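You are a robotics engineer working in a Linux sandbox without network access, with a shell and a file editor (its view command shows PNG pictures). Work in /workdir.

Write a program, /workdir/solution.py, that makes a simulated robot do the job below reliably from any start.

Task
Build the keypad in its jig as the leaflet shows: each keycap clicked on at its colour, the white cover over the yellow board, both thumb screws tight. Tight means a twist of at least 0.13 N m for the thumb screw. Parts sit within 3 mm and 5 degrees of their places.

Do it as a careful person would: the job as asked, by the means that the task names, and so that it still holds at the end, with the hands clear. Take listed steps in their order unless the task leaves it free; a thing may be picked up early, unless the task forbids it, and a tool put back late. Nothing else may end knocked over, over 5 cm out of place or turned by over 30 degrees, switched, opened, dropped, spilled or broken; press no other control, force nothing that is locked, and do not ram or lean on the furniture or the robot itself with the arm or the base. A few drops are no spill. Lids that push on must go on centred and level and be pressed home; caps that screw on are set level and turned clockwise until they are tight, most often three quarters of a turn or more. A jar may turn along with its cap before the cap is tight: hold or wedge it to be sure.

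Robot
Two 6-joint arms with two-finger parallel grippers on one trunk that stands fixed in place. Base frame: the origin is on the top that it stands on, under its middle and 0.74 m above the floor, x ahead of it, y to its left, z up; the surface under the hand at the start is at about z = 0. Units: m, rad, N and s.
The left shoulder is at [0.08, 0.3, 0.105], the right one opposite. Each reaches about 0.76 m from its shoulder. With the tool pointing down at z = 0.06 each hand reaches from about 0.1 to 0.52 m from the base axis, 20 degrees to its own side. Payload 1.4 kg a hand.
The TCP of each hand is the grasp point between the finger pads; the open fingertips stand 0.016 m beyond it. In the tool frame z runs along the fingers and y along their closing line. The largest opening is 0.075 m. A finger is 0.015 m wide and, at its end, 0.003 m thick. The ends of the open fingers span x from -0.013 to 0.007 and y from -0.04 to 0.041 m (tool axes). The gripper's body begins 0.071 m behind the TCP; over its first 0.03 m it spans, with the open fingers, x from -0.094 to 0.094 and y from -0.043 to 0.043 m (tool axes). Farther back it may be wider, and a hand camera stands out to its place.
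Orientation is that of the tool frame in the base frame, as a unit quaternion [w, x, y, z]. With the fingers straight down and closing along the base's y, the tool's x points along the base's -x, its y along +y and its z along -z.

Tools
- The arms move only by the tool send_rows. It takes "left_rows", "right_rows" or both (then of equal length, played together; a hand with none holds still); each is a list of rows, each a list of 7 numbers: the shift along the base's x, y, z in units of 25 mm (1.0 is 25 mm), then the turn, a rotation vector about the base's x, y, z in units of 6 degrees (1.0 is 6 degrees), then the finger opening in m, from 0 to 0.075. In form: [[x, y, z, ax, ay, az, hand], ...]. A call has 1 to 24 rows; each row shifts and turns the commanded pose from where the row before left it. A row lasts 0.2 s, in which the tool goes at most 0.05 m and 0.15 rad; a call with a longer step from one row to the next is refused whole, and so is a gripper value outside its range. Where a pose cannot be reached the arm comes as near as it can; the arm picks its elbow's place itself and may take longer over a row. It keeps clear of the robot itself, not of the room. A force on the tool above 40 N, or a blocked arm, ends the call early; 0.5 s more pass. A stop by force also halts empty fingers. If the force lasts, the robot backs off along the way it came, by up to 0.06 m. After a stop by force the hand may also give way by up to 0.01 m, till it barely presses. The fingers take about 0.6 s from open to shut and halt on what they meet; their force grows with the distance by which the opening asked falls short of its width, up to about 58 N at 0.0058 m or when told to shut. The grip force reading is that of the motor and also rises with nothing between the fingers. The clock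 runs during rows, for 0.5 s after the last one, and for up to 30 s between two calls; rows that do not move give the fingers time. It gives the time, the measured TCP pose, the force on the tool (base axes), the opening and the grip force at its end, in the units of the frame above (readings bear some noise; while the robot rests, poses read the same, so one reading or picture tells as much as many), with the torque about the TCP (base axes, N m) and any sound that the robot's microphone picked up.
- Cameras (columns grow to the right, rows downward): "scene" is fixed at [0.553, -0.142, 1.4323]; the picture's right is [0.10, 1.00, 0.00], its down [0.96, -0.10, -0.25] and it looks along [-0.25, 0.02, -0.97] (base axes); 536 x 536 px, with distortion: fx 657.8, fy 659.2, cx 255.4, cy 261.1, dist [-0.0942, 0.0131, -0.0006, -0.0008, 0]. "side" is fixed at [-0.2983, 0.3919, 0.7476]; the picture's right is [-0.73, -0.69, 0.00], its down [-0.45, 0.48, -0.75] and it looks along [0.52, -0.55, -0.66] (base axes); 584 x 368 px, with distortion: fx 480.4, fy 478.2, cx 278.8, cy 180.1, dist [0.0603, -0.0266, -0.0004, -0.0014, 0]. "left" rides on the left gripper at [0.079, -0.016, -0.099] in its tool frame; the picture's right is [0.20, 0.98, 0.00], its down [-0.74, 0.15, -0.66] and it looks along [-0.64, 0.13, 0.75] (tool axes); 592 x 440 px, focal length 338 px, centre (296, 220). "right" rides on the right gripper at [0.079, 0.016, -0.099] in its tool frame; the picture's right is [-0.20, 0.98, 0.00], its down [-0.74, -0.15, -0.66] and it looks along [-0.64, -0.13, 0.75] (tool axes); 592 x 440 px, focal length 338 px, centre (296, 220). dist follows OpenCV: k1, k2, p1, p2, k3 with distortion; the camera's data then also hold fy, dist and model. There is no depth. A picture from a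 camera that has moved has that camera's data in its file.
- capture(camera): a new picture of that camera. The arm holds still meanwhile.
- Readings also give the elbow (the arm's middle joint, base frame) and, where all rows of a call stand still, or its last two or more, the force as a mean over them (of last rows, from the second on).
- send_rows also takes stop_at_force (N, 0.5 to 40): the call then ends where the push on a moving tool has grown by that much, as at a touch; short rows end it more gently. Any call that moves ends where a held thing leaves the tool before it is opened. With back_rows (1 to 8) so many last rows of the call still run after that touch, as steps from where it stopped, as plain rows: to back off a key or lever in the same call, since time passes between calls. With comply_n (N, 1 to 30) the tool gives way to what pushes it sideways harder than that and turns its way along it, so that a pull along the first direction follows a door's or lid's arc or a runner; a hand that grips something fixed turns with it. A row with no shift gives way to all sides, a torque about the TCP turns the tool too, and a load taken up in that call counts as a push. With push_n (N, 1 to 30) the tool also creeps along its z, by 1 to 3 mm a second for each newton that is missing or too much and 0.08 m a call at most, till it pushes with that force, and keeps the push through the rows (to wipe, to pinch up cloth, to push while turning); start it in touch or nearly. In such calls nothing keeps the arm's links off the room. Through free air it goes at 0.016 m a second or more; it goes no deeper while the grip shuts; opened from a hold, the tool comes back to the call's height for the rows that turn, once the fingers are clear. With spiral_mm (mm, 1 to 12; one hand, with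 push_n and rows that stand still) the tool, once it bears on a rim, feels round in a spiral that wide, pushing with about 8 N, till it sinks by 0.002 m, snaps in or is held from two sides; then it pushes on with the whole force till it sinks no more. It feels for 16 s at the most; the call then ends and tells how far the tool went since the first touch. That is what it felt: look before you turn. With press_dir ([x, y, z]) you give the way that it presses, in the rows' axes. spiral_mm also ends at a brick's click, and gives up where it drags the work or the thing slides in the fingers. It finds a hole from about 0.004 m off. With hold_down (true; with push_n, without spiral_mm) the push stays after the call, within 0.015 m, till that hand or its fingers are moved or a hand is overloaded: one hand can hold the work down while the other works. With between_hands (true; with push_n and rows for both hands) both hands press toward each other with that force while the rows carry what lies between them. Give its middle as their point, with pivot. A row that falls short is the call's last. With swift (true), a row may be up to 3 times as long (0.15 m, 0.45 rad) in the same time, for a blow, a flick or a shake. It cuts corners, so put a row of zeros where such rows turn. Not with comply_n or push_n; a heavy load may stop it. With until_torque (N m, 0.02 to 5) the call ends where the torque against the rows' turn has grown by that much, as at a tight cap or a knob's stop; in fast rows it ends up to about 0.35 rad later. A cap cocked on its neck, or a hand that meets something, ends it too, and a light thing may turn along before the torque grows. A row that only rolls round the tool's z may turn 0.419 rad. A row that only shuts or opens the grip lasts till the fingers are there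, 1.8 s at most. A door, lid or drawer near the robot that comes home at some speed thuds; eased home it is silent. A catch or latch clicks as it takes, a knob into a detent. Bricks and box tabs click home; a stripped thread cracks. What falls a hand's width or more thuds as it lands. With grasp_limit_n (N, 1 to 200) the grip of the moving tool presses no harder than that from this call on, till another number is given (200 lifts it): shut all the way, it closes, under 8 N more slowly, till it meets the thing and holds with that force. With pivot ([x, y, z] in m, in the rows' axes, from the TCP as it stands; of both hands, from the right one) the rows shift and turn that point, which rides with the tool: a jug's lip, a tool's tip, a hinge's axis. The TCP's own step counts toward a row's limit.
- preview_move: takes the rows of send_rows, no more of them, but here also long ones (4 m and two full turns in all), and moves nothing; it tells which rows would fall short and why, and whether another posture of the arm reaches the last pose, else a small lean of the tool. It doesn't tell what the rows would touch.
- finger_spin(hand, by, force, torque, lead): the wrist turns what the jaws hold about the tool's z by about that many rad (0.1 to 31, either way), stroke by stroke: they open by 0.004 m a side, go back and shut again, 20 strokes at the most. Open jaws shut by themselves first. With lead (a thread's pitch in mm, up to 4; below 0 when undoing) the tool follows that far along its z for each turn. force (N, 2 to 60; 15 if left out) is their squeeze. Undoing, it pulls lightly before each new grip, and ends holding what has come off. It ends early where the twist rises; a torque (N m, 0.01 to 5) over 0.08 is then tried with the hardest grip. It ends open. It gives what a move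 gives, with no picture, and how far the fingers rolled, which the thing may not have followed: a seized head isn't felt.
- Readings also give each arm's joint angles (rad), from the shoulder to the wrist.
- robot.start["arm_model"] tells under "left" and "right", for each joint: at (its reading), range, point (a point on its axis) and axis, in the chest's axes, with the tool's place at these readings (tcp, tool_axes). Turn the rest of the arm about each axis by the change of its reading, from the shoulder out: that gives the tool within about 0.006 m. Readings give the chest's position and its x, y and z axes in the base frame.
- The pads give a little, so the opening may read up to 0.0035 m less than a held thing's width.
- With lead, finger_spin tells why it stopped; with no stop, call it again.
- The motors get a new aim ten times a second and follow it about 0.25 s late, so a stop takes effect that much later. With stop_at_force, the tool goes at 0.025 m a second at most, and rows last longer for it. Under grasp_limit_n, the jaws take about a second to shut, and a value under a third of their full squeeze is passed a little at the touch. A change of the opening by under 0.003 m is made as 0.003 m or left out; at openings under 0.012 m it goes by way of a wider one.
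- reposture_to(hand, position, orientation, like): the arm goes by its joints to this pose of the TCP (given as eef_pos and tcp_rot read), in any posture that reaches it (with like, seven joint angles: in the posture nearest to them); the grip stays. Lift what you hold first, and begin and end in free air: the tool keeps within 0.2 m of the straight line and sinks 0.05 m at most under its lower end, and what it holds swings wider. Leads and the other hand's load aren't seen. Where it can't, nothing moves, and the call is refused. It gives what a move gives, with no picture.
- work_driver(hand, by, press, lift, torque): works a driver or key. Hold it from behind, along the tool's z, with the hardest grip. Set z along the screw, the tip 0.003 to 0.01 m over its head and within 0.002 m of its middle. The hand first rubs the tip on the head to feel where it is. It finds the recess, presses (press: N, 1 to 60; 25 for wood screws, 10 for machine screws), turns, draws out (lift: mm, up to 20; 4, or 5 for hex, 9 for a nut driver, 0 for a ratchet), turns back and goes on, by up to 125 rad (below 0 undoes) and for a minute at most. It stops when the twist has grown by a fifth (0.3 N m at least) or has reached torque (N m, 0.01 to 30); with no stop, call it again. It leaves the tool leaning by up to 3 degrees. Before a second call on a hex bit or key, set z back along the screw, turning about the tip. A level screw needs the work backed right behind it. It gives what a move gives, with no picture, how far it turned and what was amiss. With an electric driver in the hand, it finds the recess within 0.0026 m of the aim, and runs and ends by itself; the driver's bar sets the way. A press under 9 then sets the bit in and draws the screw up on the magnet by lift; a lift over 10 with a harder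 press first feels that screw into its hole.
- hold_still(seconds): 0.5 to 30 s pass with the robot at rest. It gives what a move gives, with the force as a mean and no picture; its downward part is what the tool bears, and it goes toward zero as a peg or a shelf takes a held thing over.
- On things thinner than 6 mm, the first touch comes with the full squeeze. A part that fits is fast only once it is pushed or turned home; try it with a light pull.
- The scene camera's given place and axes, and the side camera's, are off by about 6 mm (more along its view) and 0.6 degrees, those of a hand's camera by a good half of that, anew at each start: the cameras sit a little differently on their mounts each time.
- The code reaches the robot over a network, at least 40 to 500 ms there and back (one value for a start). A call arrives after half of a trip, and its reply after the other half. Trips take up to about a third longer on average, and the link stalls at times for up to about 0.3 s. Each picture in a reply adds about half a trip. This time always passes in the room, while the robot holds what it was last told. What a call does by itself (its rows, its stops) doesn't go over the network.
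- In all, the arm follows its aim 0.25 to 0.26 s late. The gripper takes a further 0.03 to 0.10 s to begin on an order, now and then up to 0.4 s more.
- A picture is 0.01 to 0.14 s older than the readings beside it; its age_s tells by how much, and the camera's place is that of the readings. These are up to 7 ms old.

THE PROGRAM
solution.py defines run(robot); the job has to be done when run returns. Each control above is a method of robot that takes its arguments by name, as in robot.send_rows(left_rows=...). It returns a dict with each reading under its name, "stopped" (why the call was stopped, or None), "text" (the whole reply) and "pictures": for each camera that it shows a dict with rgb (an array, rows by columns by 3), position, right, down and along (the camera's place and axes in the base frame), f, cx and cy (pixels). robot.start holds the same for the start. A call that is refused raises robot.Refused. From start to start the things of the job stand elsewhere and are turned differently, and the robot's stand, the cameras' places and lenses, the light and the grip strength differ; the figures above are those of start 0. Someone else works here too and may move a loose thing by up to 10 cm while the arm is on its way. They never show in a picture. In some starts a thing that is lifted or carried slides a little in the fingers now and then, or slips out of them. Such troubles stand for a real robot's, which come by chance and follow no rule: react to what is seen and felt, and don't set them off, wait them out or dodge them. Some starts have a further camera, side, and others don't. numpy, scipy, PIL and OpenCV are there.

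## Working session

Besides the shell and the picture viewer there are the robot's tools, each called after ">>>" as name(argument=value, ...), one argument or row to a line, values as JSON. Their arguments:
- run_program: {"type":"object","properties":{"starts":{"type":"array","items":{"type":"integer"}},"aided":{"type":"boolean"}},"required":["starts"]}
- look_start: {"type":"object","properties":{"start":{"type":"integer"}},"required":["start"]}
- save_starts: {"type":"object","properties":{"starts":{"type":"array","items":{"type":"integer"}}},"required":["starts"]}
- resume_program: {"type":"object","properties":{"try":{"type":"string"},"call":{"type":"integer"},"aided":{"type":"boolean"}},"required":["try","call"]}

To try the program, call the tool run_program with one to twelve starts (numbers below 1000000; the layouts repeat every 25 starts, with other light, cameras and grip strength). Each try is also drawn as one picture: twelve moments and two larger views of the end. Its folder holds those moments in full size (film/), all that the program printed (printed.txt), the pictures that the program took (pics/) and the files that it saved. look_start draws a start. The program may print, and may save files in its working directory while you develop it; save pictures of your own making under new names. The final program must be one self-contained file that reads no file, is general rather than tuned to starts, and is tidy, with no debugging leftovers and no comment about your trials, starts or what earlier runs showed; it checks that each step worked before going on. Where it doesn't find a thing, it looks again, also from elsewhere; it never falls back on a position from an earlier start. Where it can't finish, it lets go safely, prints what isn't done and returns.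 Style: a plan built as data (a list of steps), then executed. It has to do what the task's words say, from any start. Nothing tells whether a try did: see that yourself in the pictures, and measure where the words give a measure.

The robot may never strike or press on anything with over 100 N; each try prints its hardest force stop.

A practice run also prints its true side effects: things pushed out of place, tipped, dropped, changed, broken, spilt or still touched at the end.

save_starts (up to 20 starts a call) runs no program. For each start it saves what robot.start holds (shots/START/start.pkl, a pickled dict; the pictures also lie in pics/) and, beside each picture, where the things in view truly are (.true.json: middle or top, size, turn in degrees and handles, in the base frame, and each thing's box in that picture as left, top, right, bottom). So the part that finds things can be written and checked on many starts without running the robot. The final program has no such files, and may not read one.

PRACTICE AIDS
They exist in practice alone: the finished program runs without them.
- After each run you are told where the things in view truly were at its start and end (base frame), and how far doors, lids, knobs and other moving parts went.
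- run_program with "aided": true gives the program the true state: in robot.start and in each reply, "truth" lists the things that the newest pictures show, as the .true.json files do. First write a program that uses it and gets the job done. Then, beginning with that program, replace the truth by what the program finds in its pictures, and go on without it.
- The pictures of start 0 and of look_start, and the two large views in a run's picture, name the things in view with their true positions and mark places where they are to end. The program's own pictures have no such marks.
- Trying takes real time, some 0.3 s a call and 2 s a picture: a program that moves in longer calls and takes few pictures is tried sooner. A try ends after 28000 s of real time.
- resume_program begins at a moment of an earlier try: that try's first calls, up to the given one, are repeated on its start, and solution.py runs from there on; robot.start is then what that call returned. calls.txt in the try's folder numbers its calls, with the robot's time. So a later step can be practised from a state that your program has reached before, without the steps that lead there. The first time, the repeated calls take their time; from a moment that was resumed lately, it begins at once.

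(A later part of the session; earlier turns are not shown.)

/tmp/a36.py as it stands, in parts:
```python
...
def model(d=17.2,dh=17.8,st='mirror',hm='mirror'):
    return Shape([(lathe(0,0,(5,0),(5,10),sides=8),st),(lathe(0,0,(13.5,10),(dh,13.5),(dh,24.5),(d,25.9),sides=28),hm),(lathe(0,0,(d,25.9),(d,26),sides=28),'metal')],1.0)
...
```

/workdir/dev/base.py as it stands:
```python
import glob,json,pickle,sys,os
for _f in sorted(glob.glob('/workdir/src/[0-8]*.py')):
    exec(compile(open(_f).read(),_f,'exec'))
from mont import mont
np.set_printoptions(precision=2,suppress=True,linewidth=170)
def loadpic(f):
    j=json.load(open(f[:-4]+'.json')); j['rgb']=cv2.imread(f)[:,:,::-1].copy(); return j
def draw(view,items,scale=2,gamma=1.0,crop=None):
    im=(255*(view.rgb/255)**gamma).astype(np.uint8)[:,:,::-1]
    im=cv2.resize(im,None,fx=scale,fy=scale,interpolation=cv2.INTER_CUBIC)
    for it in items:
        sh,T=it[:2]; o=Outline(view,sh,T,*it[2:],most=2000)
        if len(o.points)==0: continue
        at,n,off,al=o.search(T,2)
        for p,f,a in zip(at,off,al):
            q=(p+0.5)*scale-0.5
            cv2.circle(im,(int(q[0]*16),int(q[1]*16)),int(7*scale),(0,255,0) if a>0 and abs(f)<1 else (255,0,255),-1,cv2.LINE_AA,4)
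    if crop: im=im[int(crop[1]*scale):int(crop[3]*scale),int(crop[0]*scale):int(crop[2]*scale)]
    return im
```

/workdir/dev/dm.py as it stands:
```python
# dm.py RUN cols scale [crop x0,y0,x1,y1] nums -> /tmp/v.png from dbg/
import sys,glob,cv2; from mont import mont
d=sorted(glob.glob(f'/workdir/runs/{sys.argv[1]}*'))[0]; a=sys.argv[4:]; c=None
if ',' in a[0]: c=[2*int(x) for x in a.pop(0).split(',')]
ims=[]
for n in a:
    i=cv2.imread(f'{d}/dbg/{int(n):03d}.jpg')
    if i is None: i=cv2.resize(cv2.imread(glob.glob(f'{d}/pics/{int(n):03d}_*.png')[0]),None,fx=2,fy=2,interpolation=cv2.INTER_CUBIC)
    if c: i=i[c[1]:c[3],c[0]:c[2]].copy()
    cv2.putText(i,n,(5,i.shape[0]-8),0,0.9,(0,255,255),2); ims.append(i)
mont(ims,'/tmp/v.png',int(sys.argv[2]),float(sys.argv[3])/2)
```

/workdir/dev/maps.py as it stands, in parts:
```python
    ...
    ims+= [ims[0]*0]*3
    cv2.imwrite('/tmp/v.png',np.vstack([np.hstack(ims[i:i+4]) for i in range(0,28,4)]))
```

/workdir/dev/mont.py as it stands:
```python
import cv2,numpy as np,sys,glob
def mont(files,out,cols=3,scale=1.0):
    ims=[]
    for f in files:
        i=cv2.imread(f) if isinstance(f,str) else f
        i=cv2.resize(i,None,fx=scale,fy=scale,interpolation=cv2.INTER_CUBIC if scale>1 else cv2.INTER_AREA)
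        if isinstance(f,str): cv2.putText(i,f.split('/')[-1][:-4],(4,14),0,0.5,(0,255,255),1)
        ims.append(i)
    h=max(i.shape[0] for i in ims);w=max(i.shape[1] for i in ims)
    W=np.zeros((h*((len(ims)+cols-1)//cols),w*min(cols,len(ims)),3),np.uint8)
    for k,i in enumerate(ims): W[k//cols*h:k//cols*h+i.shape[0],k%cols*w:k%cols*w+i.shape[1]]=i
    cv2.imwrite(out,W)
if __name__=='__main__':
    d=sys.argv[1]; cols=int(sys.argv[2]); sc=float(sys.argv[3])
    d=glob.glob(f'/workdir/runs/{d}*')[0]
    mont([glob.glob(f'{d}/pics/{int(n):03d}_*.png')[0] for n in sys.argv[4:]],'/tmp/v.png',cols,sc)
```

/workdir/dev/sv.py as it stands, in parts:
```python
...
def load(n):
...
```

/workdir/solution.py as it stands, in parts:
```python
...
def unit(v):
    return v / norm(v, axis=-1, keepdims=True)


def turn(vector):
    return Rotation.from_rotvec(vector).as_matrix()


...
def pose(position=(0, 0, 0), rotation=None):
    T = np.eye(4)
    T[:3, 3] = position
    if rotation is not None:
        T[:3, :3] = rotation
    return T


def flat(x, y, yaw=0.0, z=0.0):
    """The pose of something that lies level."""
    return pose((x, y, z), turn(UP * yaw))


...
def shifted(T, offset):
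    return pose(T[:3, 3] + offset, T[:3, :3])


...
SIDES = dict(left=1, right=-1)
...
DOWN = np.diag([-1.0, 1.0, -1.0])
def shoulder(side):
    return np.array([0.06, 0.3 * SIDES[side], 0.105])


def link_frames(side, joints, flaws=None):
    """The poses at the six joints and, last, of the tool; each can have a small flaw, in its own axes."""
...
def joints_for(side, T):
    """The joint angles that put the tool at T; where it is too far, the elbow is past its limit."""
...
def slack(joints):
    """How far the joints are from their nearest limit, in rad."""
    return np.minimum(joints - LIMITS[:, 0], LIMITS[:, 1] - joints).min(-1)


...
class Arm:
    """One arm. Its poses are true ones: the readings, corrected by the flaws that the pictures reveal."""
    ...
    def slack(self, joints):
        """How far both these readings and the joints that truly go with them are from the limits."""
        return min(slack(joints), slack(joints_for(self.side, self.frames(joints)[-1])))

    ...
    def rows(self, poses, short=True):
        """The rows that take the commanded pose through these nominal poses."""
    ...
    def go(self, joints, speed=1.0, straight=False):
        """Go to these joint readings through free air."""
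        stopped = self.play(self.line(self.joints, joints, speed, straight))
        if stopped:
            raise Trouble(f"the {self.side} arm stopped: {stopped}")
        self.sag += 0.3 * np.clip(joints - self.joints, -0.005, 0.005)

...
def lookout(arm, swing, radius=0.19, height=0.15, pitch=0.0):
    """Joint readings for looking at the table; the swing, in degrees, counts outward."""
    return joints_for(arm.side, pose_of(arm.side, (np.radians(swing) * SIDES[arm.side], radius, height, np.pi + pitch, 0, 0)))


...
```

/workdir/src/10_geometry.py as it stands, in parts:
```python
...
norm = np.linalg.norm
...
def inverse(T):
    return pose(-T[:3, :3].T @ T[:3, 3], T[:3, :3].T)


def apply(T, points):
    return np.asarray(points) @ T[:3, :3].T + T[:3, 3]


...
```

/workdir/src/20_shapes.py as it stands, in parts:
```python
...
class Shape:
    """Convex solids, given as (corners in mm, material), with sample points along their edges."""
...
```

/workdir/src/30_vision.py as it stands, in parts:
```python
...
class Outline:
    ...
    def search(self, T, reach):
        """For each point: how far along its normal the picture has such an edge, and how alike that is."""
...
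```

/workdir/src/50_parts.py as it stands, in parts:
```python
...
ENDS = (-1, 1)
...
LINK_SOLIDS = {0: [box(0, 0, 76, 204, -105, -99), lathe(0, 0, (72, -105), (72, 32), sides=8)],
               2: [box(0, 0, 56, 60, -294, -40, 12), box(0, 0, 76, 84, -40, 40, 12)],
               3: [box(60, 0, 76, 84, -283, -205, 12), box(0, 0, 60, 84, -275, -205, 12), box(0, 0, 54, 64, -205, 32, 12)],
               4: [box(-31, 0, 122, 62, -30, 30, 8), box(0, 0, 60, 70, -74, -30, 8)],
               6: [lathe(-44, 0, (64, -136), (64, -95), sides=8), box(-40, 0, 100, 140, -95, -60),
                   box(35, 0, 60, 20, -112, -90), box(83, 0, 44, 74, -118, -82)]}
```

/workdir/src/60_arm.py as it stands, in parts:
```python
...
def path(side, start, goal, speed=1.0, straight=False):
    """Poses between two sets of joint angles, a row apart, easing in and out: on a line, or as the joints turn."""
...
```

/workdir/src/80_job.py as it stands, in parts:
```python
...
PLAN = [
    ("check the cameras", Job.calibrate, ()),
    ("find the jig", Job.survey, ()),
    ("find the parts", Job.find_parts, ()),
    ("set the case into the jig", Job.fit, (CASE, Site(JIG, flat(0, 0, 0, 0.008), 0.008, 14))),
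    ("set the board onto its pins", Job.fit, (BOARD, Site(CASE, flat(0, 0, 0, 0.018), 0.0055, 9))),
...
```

```bash
cd /workdir; sed -n 88,104p runs/028_start101/log.txt | cut -c1-250; sed -n 156,172p runs/028_start101/log.txt | cut -c1-250;  sed -n 96,112p runs/028_start104/log.txt | cut -c1-200; grep -A22 "32 TROUBLE" runs/028_start105/log.txt | grep -E "case|TROUB" | cut -c1-200;  grep -A25 "135 TROUBLE" runs/028_start105/log.txt | grep -E "red|TROUB" | cut -c1-200
```

```text
      black keycap [357.5 -409.5 0.0 yaw 0.0 tilt 0.0] 
      red keycap [352.4 -168.0 -0.0 yaw 0.0 tilt 0.0] 
      thumb screw [441.5 -286.9 4.0 yaw -69.9 tilt 0.0] 
      board rest [240.5 355.1 0.0 yaw -96.0 tilt 0.0] 
      case [104.2 147.2 0.0 yaw -153.7 tilt 0.0] 
      black keycap [136.7 -310.1 -0.0 yaw 0.0 tilt 0.0]
 151  pick case [104.2 147.2 0.0 yaw -153.7 tilt 0.0] left cost 0.1 lean -0
 155    look case 0.71 [104.0 147.4 0.0 yaw -153.9 tilt 0.0] TRUE [101.8 144.8 0.5 yaw -154.0 tilt 0.0] 0
 156    call send_rows {'left hand out of reach, approached as far as the arm can': "row 9 (row 9: the arm would meet the robot's body; short by 0.005 m and 0.0 rad)"}
 156    lowered [-0.2  1.1  8.3][ 0.5  0.1 -0.1] [-0.1  0.4  0.7]
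 159 TROUBLE the fingers missed the case
 160    route 5
 160  pick case [104.0 147.4 0.0 yaw -153.9 tilt 0.0] left cost 0.1 lean -0
 163    look case 0.67 [104.6 147.5 0.0 yaw -153.6 tilt 0.0] TRUE [101.8 144.8 0.5 yaw -154.0 tilt 0.0] 0
 164    lowered [-0.4  2.1 12.1][ 0.7  0.  -0. ] [-0.3 -0.7  0.2]
 167 TROUBLE the fingers missed the case
 168    route 5
      thumb screw [441.6 -287.1 4.0 yaw -69.9 tilt 0.0] 
      board rest [240.5 355.1 0.0 yaw -96.0 tilt 0.0] 
      case [103.7 148.9 -0.0 yaw -153.7 tilt 0.0] 
      black keycap [137.1 -310.2 -0.0 yaw 0.0 tilt 0.0]
 270    route 5
 270  pick case [103.7 148.9 -0.0 yaw -153.7 tilt 0.0] left cost 0.2 lean -0
 274    look case 0.68 [103.3 148.9 0.0 yaw -153.9 tilt 0.0] TRUE [100.8 147.0 0.5 yaw -153.0 tilt 0.0] 0
 275    call send_rows {'left hand out of reach, approached as far as the arm can': "row 6 (row 6: the arm would meet the robot's body; short by 0.004 m and 0.0 rad)"}
 275    lowered [-0.6  5.1 27.1][0.5 0.1 0. ] [0.2 0.6 1.3]
 276    call send_rows {'left hand out of reach, approached as far as the arm can': "row 1 (row 1: the arm would meet the robot's body; short by 0.013 m and 0.0 rad)"}
 278 TROUBLE the fingers missed the case
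 279 GIVE UP
 280    preview left hand would fall short: row 15, 17, 18, 19, 20, 21, 22, 23, 24 (row 15: joint 4 at its end (1 is at the shoulder); short by 0.01 m and 0.105 rad; no clear posture reaches the last pose from here; it does with the tool turned by [0
 108    contact [ 0.6 -0.1 -2.8][ 0.2 -0.7 -0. ] [ 0.6 -1.7  1.7]
 108    SEATED green keycap 0.0048
 110 CK cpu 2 clock 164.9
 110 STEP click on a green keycap
 110  pick green keycap [59.1 40.9 -0.0 yaw 0.0 tilt 0.0] left cost 3.0 lean 28
 111    preview left hand would fall short: row 20, 21, 22, 23, 24 (row 20: the arm would meet the robot's body; short by 0.006 m and 0.0 rad; another posture of the arm reaches the last pose)
 111 TROUBLE the left arm has no clear way
 112  pick green keycap [59.1 40.9 -0.0 yaw 0.0 tilt 0.0] left cost 5.2 lean -36
 113    preview left hand would fall short: row 16, 17, 18, 19, 20, 21, 22, 23, 24 (row 16: the arm would meet the robot's body; short by 0.005 m and 0.0 rad; no clear posture reaches the last pose fr
 113 TROUBLE the left arm has no clear way
 113  pick green keycap [59.1 40.9 -0.0 yaw 0.0 tilt 0.0] left cost 3.7 lean 28
 114    preview left hand would fall short: row 15, 16, 17, 18, 19, 20, 21, 22, 23, 24 (row 15: the arm would meet the robot's body; short by 0.004 m and 0.0 rad; another posture of the arm reaches th
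 114 TROUBLE the left arm has no clear way
 114  pick green keycap [59.1 40.9 -0.0 yaw 0.0 tilt 0.0] left cost 3.9 lean 28
 115    preview left hand would fall short: row 16, 17, 18, 19, 20, 21, 22, 23, 24 (row 16: the arm would meet the robot's body; short by 0.003 m and 0.0 rad; no clear posture reaches the last pose fr
 115 TROUBLE the left arm has no clear way
 115  pick green keycap [59.1 40.9 -0.0 yaw 0.0 tilt 0.0] left cost 6.0 lean -36
  32 TROUBLE the case slipped out of the fingers
  32    forget case
 135 TROUBLE the red keycap slipped out of the fingers
 135    forget red keycap
      red keycap [275.4 -231.6 -0.0 yaw 0.0 tilt 0.0]
 176  pick red keycap [275.4 -231.6 -0.0 yaw 0.0 tilt 0.0] right cost 0.0 lean -0
 179    look screw 0.83 thumb 1.00 green 1.00 blue  1.00 black 1.00 black 1.00 red k 1.00 [274.9 -231.6 -0.0 yaw 0.0 tilt 0.0] TRUE [278.0 -225.0 0.0 yaw -151.0 tilt 0.0] 0
 180    lowered [ 0.6  1.1 -0.4][ 0.2 -0.   0.1] [-0.7  0.   1.3]
 183    look red k* 1.00 screw 0.94 green 1.00 blue  1.00 black 1.00 black 1.00 [273.8 -230.2 42.0 yaw 0.1 tilt 0.2] TRUE [277.0 -224.0 42.0 yaw -152.0 tilt 0.0] 0
 183  put red keycap [220.0 -0.0 -0.0 yaw -0.0 tilt 0.0] 0.0 cost 0.0 tool x [-0.5, -0.87, -0.0]
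 186    look red k* 1.00 jig 0.65 case 0.67 board 0.80 off [-3.3  2.5 40.4][0.4 0.  0. ]
```

```bash
cd /workdir
cat dev/mk.sh; cat > dev/keep.py <<'E'
def run(robot):
    import pickle
    rng=np.random.default_rng(int(abs(robot.start['left_eef_pos'][0])*1e4))
    arms=[Arm(robot,s) for s in SIDES]; out=[]
    for arm in arms:
        arm.opening=0.031
        arm.go(lookout(arm,np.degrees(arm.joints[0])*SIDES[arm.side]))
    for arm in arms:
        arm.go(lookout(arm,-30)); arm.go(lookout(arm,0))
    for arm in arms:
        k=0
        while k<400:
            target=np.zeros(3) if k%3 else shoulder(arm.side)*(1,1,0)
            a=rng.uniform(-np.pi,np.pi); r=rng.uniform(0.05,0.17); z=rng.uniform(0.02,0.10) if rng.random()<0.6 else 0.023
            lean=np.radians(rng.uniform(-45,45))*(rng.random()<0.7)
            F=flat(target[0]+r*np.cos(a),target[1]+r*np.sin(a),rng.uniform(-np.pi,np.pi),z)@pose(rotation=turn((0,lean,0))@DOWN)
            if F[0,3]<-0.08: continue
            d=np.array([np.cos(a),np.sin(a),0]) if rng.random()<0.7 else unit(np.array([np.cos(a),np.sin(a),2.5]))
            line=[shifted(F,d*0.006*i) for i in range(17,-1,-1)]
            J=joints_for(arm.side,np.array(line))
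            ok=slack(J)>0.01
            if not ok[:10].all() or abs(np.diff(J[:10],axis=0)).max()>0.3: continue
            poses=[link_frames(arm.side,arm.aim+(J[0]-arm.aim)*(i+1)/6)[-1] for i in range(6)]+line
            try: t=robot.preview_move(**{arm.side+'_rows':arm.rows(poses,False)})['text']
            except robot.Refused as e: t='REF '+str(e)
            out.append((arm.side,k%3>0,poses,t)); k+=1
    pickle.dump(out,open('keep.pkl','wb'))
E
dev/mk.sh dev/keep.py; tail -3 solution.py
```

```text
#!/bin/bash
# usage: mk.sh body.py  -> solution.py from the src parts plus a body
cd /workdir; cat src/[0-8]*.py "$@" > solution.py; python3 -m py_compile solution.py
            except robot.Refused as e: t='REF '+str(e)
            out.append((arm.side,k%3>0,poses,t)); k+=1
    pickle.dump(out,open('keep.pkl','wb'))
```

>>> run_program(
  starts=[3],
  aided=true,
)

```text
start 3: the program ran to its end; ended at 349 s after 806 calls; force stops 0; side effects: none; picture: runs/029_start3/film.png
truly, at the start (base frame, m): grey keypad case middle [0.234, 0.172, 0.016], turned -92.0 degrees; yellow keypad board middle [0.237, 0.449, 0.019], turned -119.0 degrees; white keypad cover middle [0.461, 0.549, 0.011], turned 32.0 degrees; red keycap middle [0.28, -0.227, 0.008], turned -9.0 degrees; red keycap middle [0.356, -0.015, 0.008], turned 10.0 degrees; green keycap middle [0.169, 0.076, 0.008], turned -54.0 degrees; green keycap middle [0.284, -0.117, 0.008], turned 125.0 degrees; blue keycap middle [0.378, -0.183, 0.008], turned 89.0 degrees; blue keycap middle [0.176, -0.071, 0.008], turned -88.0 degrees; orange keycap middle [0.392, 0.024, 0.008], turned -122.0 degrees; orange keycap middle [0.208, -0.193, 0.008], turned 24.0 degrees; black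 keycap middle [0.231, -0.112, 0.008], turned -87.0 degrees; black keycap middle [0.337, -0.261, 0.008], turned 104.0 degrees; thumb screw middle [0.509, -0.124, 0.013], turned -97.0 degrees; thumb screw middle [0.458, -0.076, 0.013], turned -175.0 degrees; leaflet middle [0.586, 0.165, 0.133], turned -89.0 degrees
truly, at the end (base frame, m): grey keypad case middle [0.234, 0.172, 0.016], turned -92.0 degrees; yellow keypad board middle [0.237, 0.449, 0.019], turned -119.0 degrees; white keypad cover middle [0.461, 0.549, 0.011], turned 32.0 degrees; red keycap middle [0.28, -0.227, 0.008], turned -9.0 degrees; red keycap middle [0.356, -0.015, 0.008], turned 10.0 degrees; green keycap middle [0.169, 0.076, 0.008], turned -54.0 degrees; green keycap middle [0.284, -0.117, 0.008], turned 125.0 degrees; blue keycap middle [0.378, -0.183, 0.008], turned 89.0 degrees; blue keycap middle [0.176, -0.071, 0.008], turned -88.0 degrees; orange keycap middle [0.392, 0.024, 0.008], turned -122.0 degrees; orange keycap middle [0.208, -0.193, 0.008], turned 24.0 degrees; black keycap middle [0.231, -0.112, 0.008], turned -87.0 degrees; black keycap middle [0.337, -0.261, 0.008], turned 104.0 degrees; thumb screw middle [0.509, -0.124, 0.013], turned -97.0 degrees; thumb screw middle [0.458, -0.076, 0.013], turned -175.0 degrees; board rest middle [0.237, 0.449, 0.007], turned -119.0 degrees
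```

```bash
cd /workdir; cat > /tmp/k.py <<'E'
import sys; sys.path.insert(0,'/workdir/dev')
from base import *
import pickle,re,collections
out=pickle.load(open('/workdir/runs/029_start3/keep.pkl','rb'))
c=collections.Counter(); B=[]; FREE=[]
for side,pole,poses,t in out:
    m=re.search(r'\(row (\d+): ([^;]*); short by ([\d.]+) m',t)
    if not m: c[pole,t[:40]]+=1; FREE+=[(side,p) for p in poses[6:]]*('every row' in t); continue
    r=int(m[1]); c[pole,m[2][:50],r>7]+=1
    FREE+=[(side,p) for p in poses[6:r-1]]
    if r>7: B.append((side,pole,m[2],poses[r-2],poses[r-1],float(m[3])))
for k,v in sorted(c.items(),key=str): print(k,v)
pickle.dump((B,FREE),open('/tmp/kb.pkl','wb'))
print(collections.Counter(b[5] for b in B if 'body' in b[2]))
E
python3 /tmp/k.py
```

```text
(False, "the arm would meet the robot's body", False) 38
(False, "the arm would meet the robot's body", True) 144
(False, 'every row is in reach') 86
(True, "the arm would meet the robot's body", False) 210
(True, "the arm would meet the robot's body", True) 134
(True, 'every row is in reach') 174
(True, 'joint 4, 6 at its end (1 is at the shoulder)', True) 1
(True, 'joint 6 at its end (1 is at the shoulder)', True) 2
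(True, 'the arm would meet the other arm', False) 11
Counter({0.006: 57, 0.005: 48, 0.007: 45, 0.004: 42, 0.008: 33, 0.003: 29, 0.009: 20, 0.01: 4})
```

```bash
cd /workdir; cat > /tmp/k2.py <<'E'
import sys; sys.path.insert(0,'/workdir/dev')
from base import *
import pickle
B,FREE=pickle.load(open('/tmp/kb.pkl','rb'))
B=[b for b in B if 'body' in b[2]]
img=np.full((620,1240,3),255,np.uint8)
for k,pole in enumerate((True,False)):
    o=np.array([310+620*k,310])
    def px(p): return tuple(int(v) for v in o+p[:2]*[1.2,-1.2])
    for g in range(-250,251,50):
        cv2.line(img,px(np.array([g,-250])),px(np.array([g,250])),(225,225,225)); cv2.line(img,px(np.array([-250,g])),px(np.array([250,g])),(225,225,225))
    for s in LINK_SOLIDS[6]: cv2.polylines(img,[cv2.convexHull(np.array([px(p) for p in s]))],True,(0,0,0))
    for side,pl,why,A,Bp,sh in B:
        if pl!=pole or abs(A[2,2])<0.999: continue
        c=np.zeros(3) if pole else shoulder(side)
        p=apply(inverse(A),c)*1e3
        z=A[2,3]*1e3
        col=cv2.applyColorMap(np.uint8([[np.clip(z/170*255,0,255)]]),cv2.COLORMAP_JET)[0,0].tolist()
        cv2.circle(img,px(p),4,col,-1 if side=='left' else 1); cv2.putText(img,f'{z:.0f}',(px(p)[0]+5,px(p)[1]),0,0.35,(0,0,0))
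cv2.imwrite('/tmp/v.png',img)
E
python3 /tmp/k2.py
```

```text
(no output)
```

View /tmp/v.png

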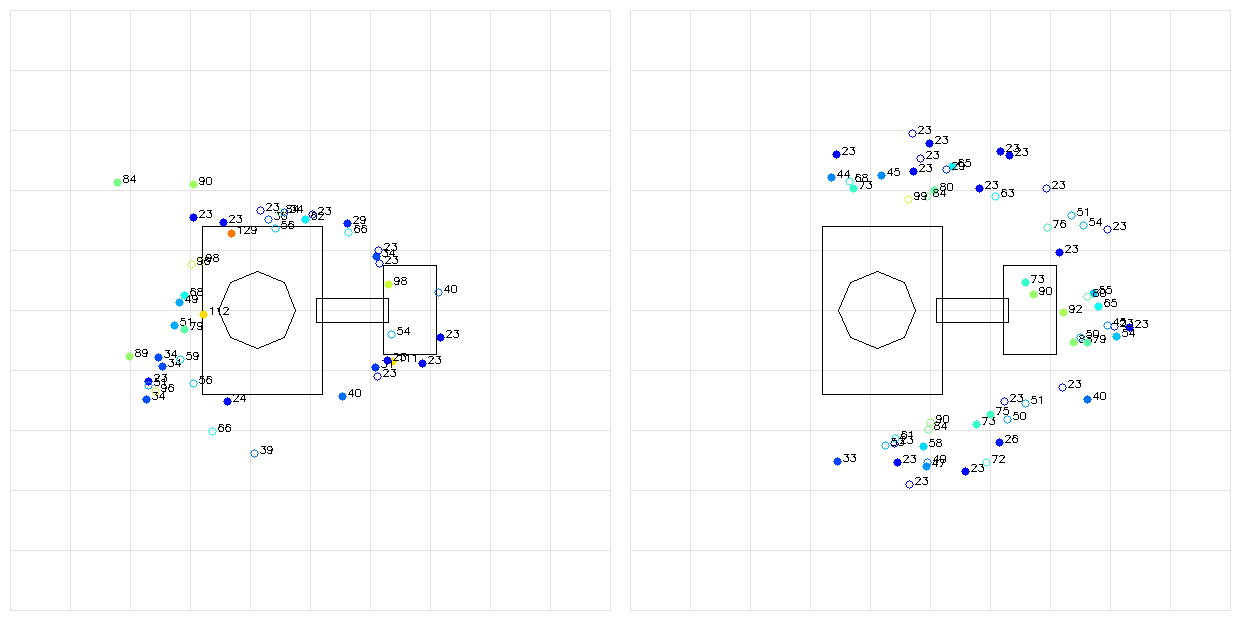

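```bash
cd /workdir; cat > /tmp/k3.py <<'E'
import sys; sys.path.insert(0,'/workdir/dev')
from base import *
import pickle,collections
from scipy.spatial import cKDTree
B,FREE=pickle.load(open('/tmp/kb.pkl','rb'))
B=[b for b in B if 'body' in b[2]]
def fing(width):
    sections = [(5, -5.2, 0.3, 3.25, 16.2), (6, -26, 0.4, 6.9, -10),(6,-50,2,16,-32), (6, -90, 4, 26, -52), (6, -90, 4, 33, -66)]
    for side in ENDS:
        rings = [[(x, side * (width / 2 + y), z) for x, y in ((near, gap), (near, back), (far, gap), (far, gap + 1.5))] for near, far, gap, back, z in sections]
        for ring, following in zip(rings, rings[1:]):
            yield np.array(ring + following), "finger"
F=list(fing(31))
def pts(c):
    s=Shape([(c,'finger')],3.0); return np.vstack([s.corners,s.points])
H={'tip':np.vstack([pts(F[0][0]),pts(F[4][0])]),'mid':np.vstack([pts(F[i][0]) for i in (1,5)]),'heel':np.vstack([pts(F[i][0]) for i in (2,3,6,7)]),'motor':pts(LINK_SOLIDS[6][0]),'rail':pts(LINK_SOLIDS[6][1]),'cam':np.vstack([pts(c) for c in LINK_SOLIDS[6][2:]])}
def cyl(p,c,r,lo,hi):
    a=norm(p[:,:2]-c,axis=1)-r; b=np.maximum(lo-p[:,2],p[:,2]-hi)
    return (np.hypot(a.clip(0),b.clip(0))+np.minimum(np.maximum(a,b),0)).min()
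def bx(p,c,h):
    q=abs(p-c)-h; return (norm(q.clip(0),axis=1)+np.minimum(q.max(1),0)).min()
rows=[]
for side,pl,why,A,Bp,sh in B:
    s=shoulder(side)[:2]*1e3; d={}
    for n,P in H.items():
        p=apply(A,P)*1e3
        d[n,'polebase']=cyl(p,0,48,0,36)
        d[n,'plate']=bx(p,np.r_[s,3],np.array([38,102,3])); d[n,'col']=cyl(p,s,36,0,137)
    rows.append((pl,d,A,sh))
for pl in (True,False):
    c=collections.defaultdict(list)
    for p,d,A,sh in rows:
        if p==pl:
            k=min(d,key=d.get); c[k].append(d[k])
    for k,v in sorted(c.items()): print(pl,k,len(v),np.percentile(v,[0,10,50,90,100]).round())
pickle.dump(H,open('/tmp/H.pkl','wb'))
# free poses: least distance per pair
lo=collections.defaultdict(list)
for side,A in FREE[::3]:
    s=shoulder(side)[:2]*1e3
    for n,P in H.items():
        p=apply(A,P[::3])*1e3
        lo[n,'polebase'].append(cyl(p,0,48,0,36)); lo[n,'block'].append(cyl(p,0,33,36,118)); lo[n,'plate'].append(bx(p,np.r_[s,3],np.array([38,102,3]))); lo[n,'col'].append(cyl(p,s,36,0,137))
for k,v in lo.items(): print('free',k,np.percentile(v,[0,0.3,1,3]).round())
E
python3 /tmp/k3.py
```

```text
True ('cam', 'col') 8 [-12.   1.  34.  54.  56.]
True ('cam', 'polebase') 22 [-10.   1.  21.  63. 112.]
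True ('heel', 'polebase') 11 [19. 23. 38. 54. 55.]
True ('mid', 'polebase') 32 [ 6.  8. 15. 49. 57.]
True ('rail', 'col') 1 [84. 84. 84. 84. 84.]
True ('rail', 'polebase') 7 [-18.  -0.  19.  32.  32.]
True ('tip', 'plate') 1 [56. 56. 56. 56. 56.]
True ('tip', 'polebase') 52 [-4.  7. 16. 62. 88.]
False ('cam', 'col') 53 [-26.  -5.  10.  25.  37.]
False ('cam', 'plate') 1 [3. 3. 3. 3. 3.]
False ('heel', 'col') 1 [16. 16. 16. 16. 16.]
False ('rail', 'col') 63 [-7. -2.  7. 25. 34.]
False ('rail', 'plate') 2 [-1. -1. -1. -1. -1.]
False ('tip', 'col') 2 [33. 33. 33. 33. 33.]
False ('tip', 'plate') 22 [ 2.  8. 20. 27. 29.]
free ('tip', 'polebase') [ 2.  9. 14. 25.]
free ('tip', 'block') [ 2. 15. 22. 31.]
free ('tip', 'plate') [ 1. 14. 26. 36.]
free ('tip', 'col') [27. 39. 49. 63.]
free ('mid', 'polebase') [ 5. 11. 18. 30.]
free ('mid', 'block') [ 0.  6. 16. 24.]
free ('mid', 'plate') [23. 29. 35. 46.]
free ('mid', 'col') [22. 36. 45. 56.]
free ('heel', 'polebase') [13. 19. 25. 35.]
free ('heel', 'block') [-10.  -3.   3.  13.]
free ('heel', 'plate') [26. 37. 47. 55.]
free ('heel', 'col') [16. 26. 33. 44.]
free ('motor', 'polebase') [30. 64. 79. 89.]
free ('motor', 'block') [17. 24. 31. 42.]
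free ('motor', 'plate') [ 48.  75.  95. 111.]
free ('motor', 'col') [26. 49. 59. 70.]
free ('rail', 'polebase') [-17.  12.  29.  42.]
free ('rail', 'block') [-26. -18. -11.  -0.]
free ('rail', 'plate') [-1. 17. 43. 61.]
free ('rail', 'col') [-6.  5.  9. 21.]
free ('cam', 'polebase') [-12.   6.  24.  49.]
free ('cam', 'block') [-29. -22. -13.  -2.]
free ('cam', 'plate') [ 1. 24. 42. 71.]
free ('cam', 'col') [-24. -10.   4.  16.]
```

```bash
cd /workdir/dev; python3 dm.py 028_start101 2 1.1 68 155; ls ../shots/16/pics ../shots/16 | head -20
```

```text
../shots/16:
pics
start.pkl

../shots/16/pics:
000_left.json
000_left.png
000_left.true.json
000_right.json
000_right.png
000_right.true.json
000_scene.json
000_scene.png
000_scene.true.json
000_side.json
000_side.png
000_side.true.json
```

View /tmp/v.png

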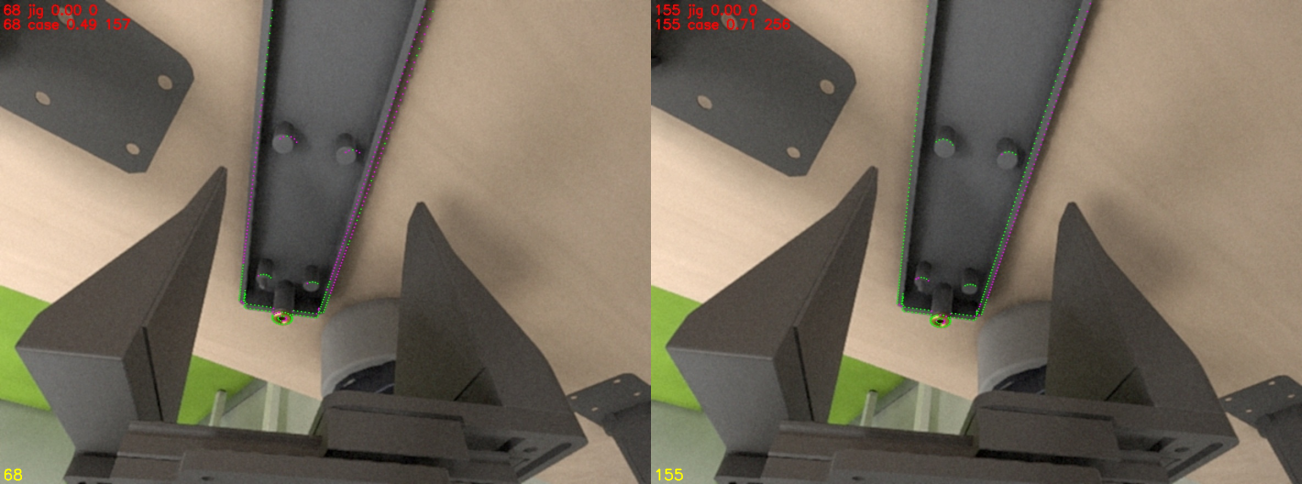

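```bash
cd /workdir/dev; python3 - <<'E'
import cv2,json,numpy as np
from mont import mont
ims=[cv2.imread(f'/workdir/shots/16/pics/000_{c}.png') for c in ('scene','side')]
ims=[cv2.copyMakeBorder(i,0,536-i.shape[0],0,584-i.shape[1],0) for i in ims]
mont(ims,'/tmp/v.png',2,1.15)
seen={}
for c in ('scene','side','left','right'):
    t=json.load(open(f'/workdir/shots/16/pics/000_{c}.true.json')); t=t['things'] if isinstance(t,dict) else t
    for x in t: seen[(x['name'],tuple(x.get('centre') or x.get('middle') or ()))]=x.get('yaw')
for k,v in seen.items(): print(k,v)
E
cat tp.py; python3 tp.py 16 v 2>&1 | cut -c1-200 | tail -30
```

```text
('grey keypad case', (0.256, 0.095, 0.016)) 93.0
('yellow keypad board', (-0.094, -0.132, 0.019)) 80.0
('white keypad cover', (-0.343, 0.069, 0.011)) 40.0
('red keycap', (0.394, 0.182, 0.008)) 82.0
('red keycap', (0.175, 0.345, 0.008)) 87.0
('green keycap', (0.228, 0.292, 0.008)) 71.0
('green keycap', (0.328, 0.356, 0.008)) -127.0
('blue keycap', (0.375, 0.509, 0.008)) -5.0
('blue keycap', (0.188, 0.307, 0.008)) 159.0
('orange keycap', (0.287, 0.286, 0.008)) -35.0
('orange keycap', (0.382, 0.404, 0.008)) 166.0
('black keycap', (0.348, 0.25, 0.008)) -43.0
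('black keycap', (0.414, 0.363, 0.008)) -69.0
('thumb screw', (0.224, 0.418, 0.017)) 69.0
('thumb screw', (0.24, 0.459, 0.017)) 69.0
('screw block', (0.232, 0.439, 0.007)) 69.0
import sys,time; sys.path.insert(0,'/workdir/dev')
from maps import *
class FA(Arm):
    def __init__(s,side,err): s.side,s.error,s.held,s.refused=side,err,None,[]; s.joints=s.parked=joints_for(side,pose_of(side,(0,.19,.15,np.pi,0,0)))
def f(T): return f'({T[0,3]*1e3:.0f},{T[1,3]*1e3:.0f},{np.degrees(heading(T)):.0f})'
def g(gr,T):
    h=inverse(T)@gr.T; tip=apply(h,(0,0,TIP))
    return f'{gr.room.arm.side[0].upper()} c{gr.cost:.1f} l{np.degrees(np.arcsin(gr.T[2,0])):.0f} o{tip[0]*1e3:.0f}'
for n in [int(a) for a in sys.argv[1:] if a.isdigit()]:
    th,err,bare,table=pickle.load(open(f'/workdir/dev/worlds/{n+25}.pkl','rb'))
    arms=[FA(h,err[h]) for h in SIDES]; w=World([])
    for name,T in th: w.add(KINDS[name],T,doubt(1,1,1,1))
    if w.of(BOARD): w.add(REST,shifted(w.of(BOARD)[0].T,-UP*0.013),doubt(1,1,1,1))
    walls=np.vstack([table,[(-.25,.3),(-.25,-.3)]])
    bare=cv2.morphologyEx(np.uint8(bare),cv2.MORPH_CLOSE,np.ones((3,3)))>0
    for a,o in (arms,arms[::-1]):
        for sw in range(50,-1,-10):
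            a.parked=a.joints=joints_for(a.side,pose_of(a.side,(np.radians(sw)*SIDES[a.side],.19,.15,np.pi,0,0)))
            if Room(w,a,o,walls).gaps(a.parked,0.03).min()>0.012: break
    steps=[(CASE,JIG,flat(0,0,0,.008)),(BOARD,CASE,flat(0,0,0,.018))]+[(CAPS[c],BOARD,flat(x*MM,y*MM,0,.0056)) for c,x,y in KEYS]+[(COVER,CASE,flat(0,0,0,.012))]+[(SCREW,COVER,flat(.106*e,0,0,.0165)) for e in ENDS]
    done=set(); out=[]; t0=time.time(); holes=[w.of(COVER)[0]] if w.of(COVER) else []
    for kind,base,at in steps:
        if not w.of(base): out.append('NO '+base.name); continue
        goal=w.of(base)[0].T@at; loose=[t for t in w.of(kind) if t not in done]
        if not loose: out.append('NO '+kind.name); continue
        t=min(loose,key=lambda t:norm(t.T[:3,3]-goal[:3,3])); s=kind.name[:5]+':'
        def spots():
            return free_spots(w,t,table,bare)
        for leg in range(3):
            t1=time.time()
            try: take,place,put=plan_move([Room(w,a,o,walls) for a,o in (arms,arms[::-1])],t,goal,spots)
            except Trouble as e: s+=' FAIL'+f(t.T); break
            s+=f' {g(take,t.T)}>{put.cost:.1f}'+('' if place is goal else f(place))+(f' [{time.time()-t1:.0f}s]' if time.time()-t1>3 else ''); 
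            if not kind.round or 1:
                m=np.zeros(bare.shape,np.uint8); cv2.fillConvexPoly(m,cv2.convexHull(np.int32((apply(t.T,kind.shape.corners)[:,1::-1]-CELLS[0,0,::-1])/CELL)),1); bare|=cv2.dilate(m,np.ones((15,15)))>0
            t.T=place
            if place is goal: break
        t.T=goal; done.add(t); ('v' in sys.argv or 'FAIL' in s or (leg and not kind.round) or leg>1 or put.cost>4 or (leg and kind is SCREW)) and out.append(s.replace(' l0','').replace(' l-0','').replace(' o0','').replace(' o-0',''))
    J=Job.__new__(Job); J.world,J.arms,J.table,J.bulk=w,arms,table,walls
    for t in w.of(SCREW):
        try: a,P=J.stroke_range(t,shifted(t.T,-UP*.0015)); out.append(f'{a.side[0]}{len(P)}')
        except Trouble: out.append('NOSTROKE')
    print(n,f'{time.time()-t0:.0f}s',' | '.join(out),flush=True)
16 30s case: L c0.0>1.7 [3s] | board: FAIL(-99,-132,79) | red k: L c0.2>0.5 | red k: L c0.0>0.4 | green: L c0.0>0.4 | green: L c0.0>0.5 | blue : L c0.2>0.5 | blue : L c0.0>0.8 | orang: L c0.0>0.5 | or
```

View /tmp/v.png

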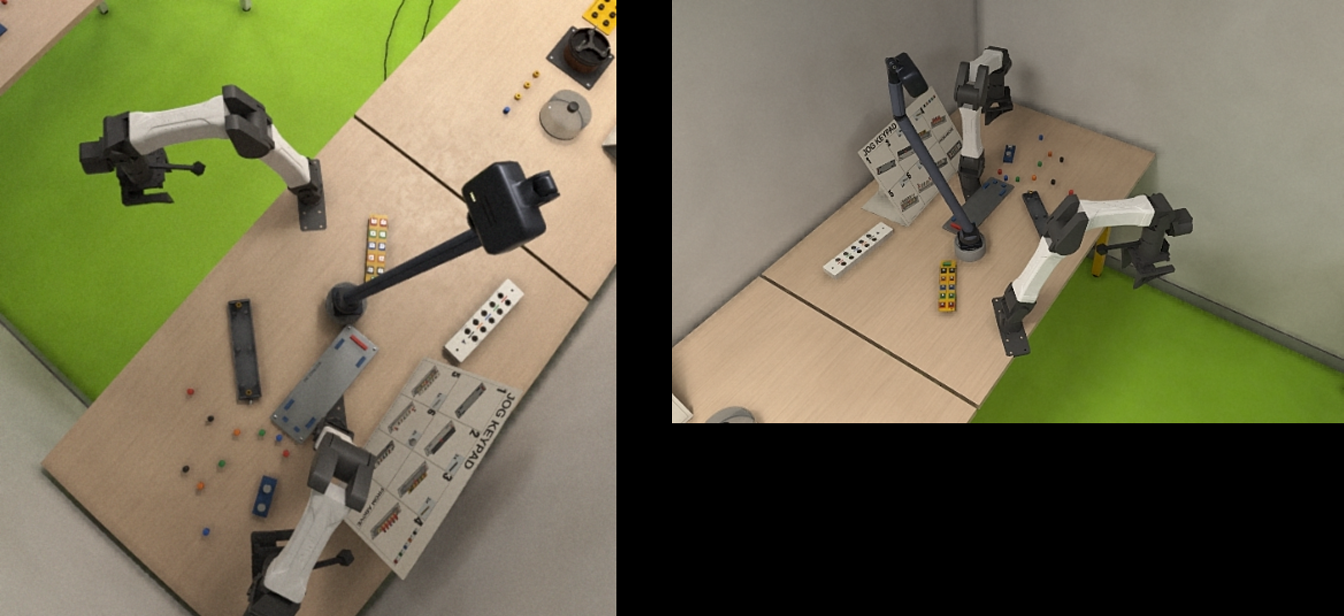

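```bash
cd /workdir; cat dev/ed.py dev/base.py
grep -h "put thumb" runs/028*/log.txt | cut -c1-140; python3 dev/tp.py 0 1 2 3 4 5 6 7 8 9 10 11 12 2>&1 | cut -c1-220
```

```text
def sub(f,a,b,n=1):
    f=f if '/' in f else __import__('glob').glob(f'/workdir/src/{f}*')[0]
    s=open(f).read(); assert s.count(a)>=1,(f,a); assert n==0 or s.count(a)==n,(f,a,s.count(a)); open(f,'w').write(s.replace(a,b))
def between(f,a,b,new):
    f=f if '/' in f else __import__('glob').glob(f'/workdir/src/{f}*')[0]
    s=open(f).read(); i=s.index(a); j=s.index(b,i) if b else len(s); open(f,'w').write(s[:i]+new+s[j:])
import glob,json,pickle,sys,os
for _f in sorted(glob.glob('/workdir/src/[0-8]*.py')):
    exec(compile(open(_f).read(),_f,'exec'))
from mont import mont
np.set_printoptions(precision=2,suppress=True,linewidth=170)
def loadpic(f):
    j=json.load(open(f[:-4]+'.json')); j['rgb']=cv2.imread(f)[:,:,::-1].copy(); return j
def draw(view,items,scale=2,gamma=1.0,crop=None):
    im=(255*(view.rgb/255)**gamma).astype(np.uint8)[:,:,::-1]
    im=cv2.resize(im,None,fx=scale,fy=scale,interpolation=cv2.INTER_CUBIC)
    for it in items:
        sh,T=it[:2]; o=Outline(view,sh,T,*it[2:],most=2000)
        if len(o.points)==0: continue
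        at,n,off,al=o.search(T,2)
        for p,f,a in zip(at,off,al):
            q=(p+0.5)*scale-0.5
            cv2.circle(im,(int(q[0]*16),int(q[1]*16)),int(7*scale),(0,255,0) if a>0 and abs(f)<1 else (255,0,255),-1,cv2.LINE_AA,4)
    if crop: im=im[int(crop[1]*scale):int(crop[3]*scale),int(crop[0]*scale):int(crop[2]*scale)]
    return im
 397  put thumb screw [334.5 222.6 36.6 yaw -90.3 tilt 0.0] 0.0065 cost 0.3 tool x [-0.41, -0.7, -0.58]
 448  put thumb screw [333.4 10.0 36.4 yaw -90.3 tilt 0.0] 0.0065 cost 0.3 tool x [0.49, -0.87, 0.0]
 380  put thumb screw [333.2 279.1 36.6 yaw -89.4 tilt 0.0] 0.0065 cost 0.3 tool x [-0.96, -0.27, 0.0]
 404  put thumb screw [335.4 67.3 36.6 yaw -89.4 tilt 0.0] 0.0065 cost 0.1 tool x [0.86, -0.21, 0.47]
 322  put thumb screw [328.4 -23.2 36.2 yaw -89.7 tilt 0.0] 0.0065 cost 0.2 tool x [-0.5, -0.87, -0.0]
 345  put thumb screw [329.4 -235.1 36.3 yaw -89.7 tilt 0.0] 0.0065 cost 0.1 tool x [-0.96, -0.26, 0.0]
0 9s r11 | r11
1 8s NO black keycap | l11 | r11
2 11s cover: L c0.5 l-10>0.5(400,540,150) L c0.2>0.4 | thumb: R c0.9>0.9(130,0,0) L c0.0>0.1 | r11 | l11
3 14s thumb: R c0.2>0.2(130,0,0) L c0.0>0.1 | l11 | l11
4 16s green: L c3.3 l28>5.5 | l11 | l11
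5 13s thumb: R c4.4 l-36>4.5 | l11 | l11
6 10s r11 | r11
7 10s r11 | r11
8 13s l11 | l11
9 15s cover: L c1.4 l-20>1.4(130,30,105) L c0.0>0.3 | l11 | l11
10 12s cover: L c0.3 l-10>0.4(160,-120,120) R c0.3>0.5 | r11 | r11
11 12s l11 | l11
12 16s l11 | l11
```

```bash
cd /workdir; ls -la src; cp -r src /workdir/src_bak_0700 && echo saved
```

```text
total 116
drwxr-xr-x  2 agent agent  4096 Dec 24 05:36 .
drwxr-xr-x 10 agent agent  4096 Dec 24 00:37 ..
-rw-r--r--  1 agent agent   318 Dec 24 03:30 00_head.py
-rw-r--r--  1 agent agent  1871 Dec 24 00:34 10_geometry.py
-rw-r--r--  1 agent agent  5208 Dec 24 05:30 20_shapes.py
-rw-r--r--  1 agent agent  9827 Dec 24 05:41 30_vision.py
-rw-r--r--  1 agent agent  2729 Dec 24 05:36 40_kinematics.py
-rw-r--r--  1 agent agent  5360 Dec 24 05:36 50_parts.py
-rw-r--r--  1 agent agent 10018 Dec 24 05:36 60_arm.py
-rw-r--r--  1 agent agent  5841 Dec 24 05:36 70_world.py
-rw-r--r--  1 agent agent 12161 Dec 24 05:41 72_search.py
-rw-r--r--  1 agent agent 11954 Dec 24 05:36 74_planner.py
-rw-r--r--  1 agent agent 20154 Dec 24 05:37 80_job.py
-rw-r--r--  1 agent agent   294 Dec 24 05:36 90_run.py
saved
```

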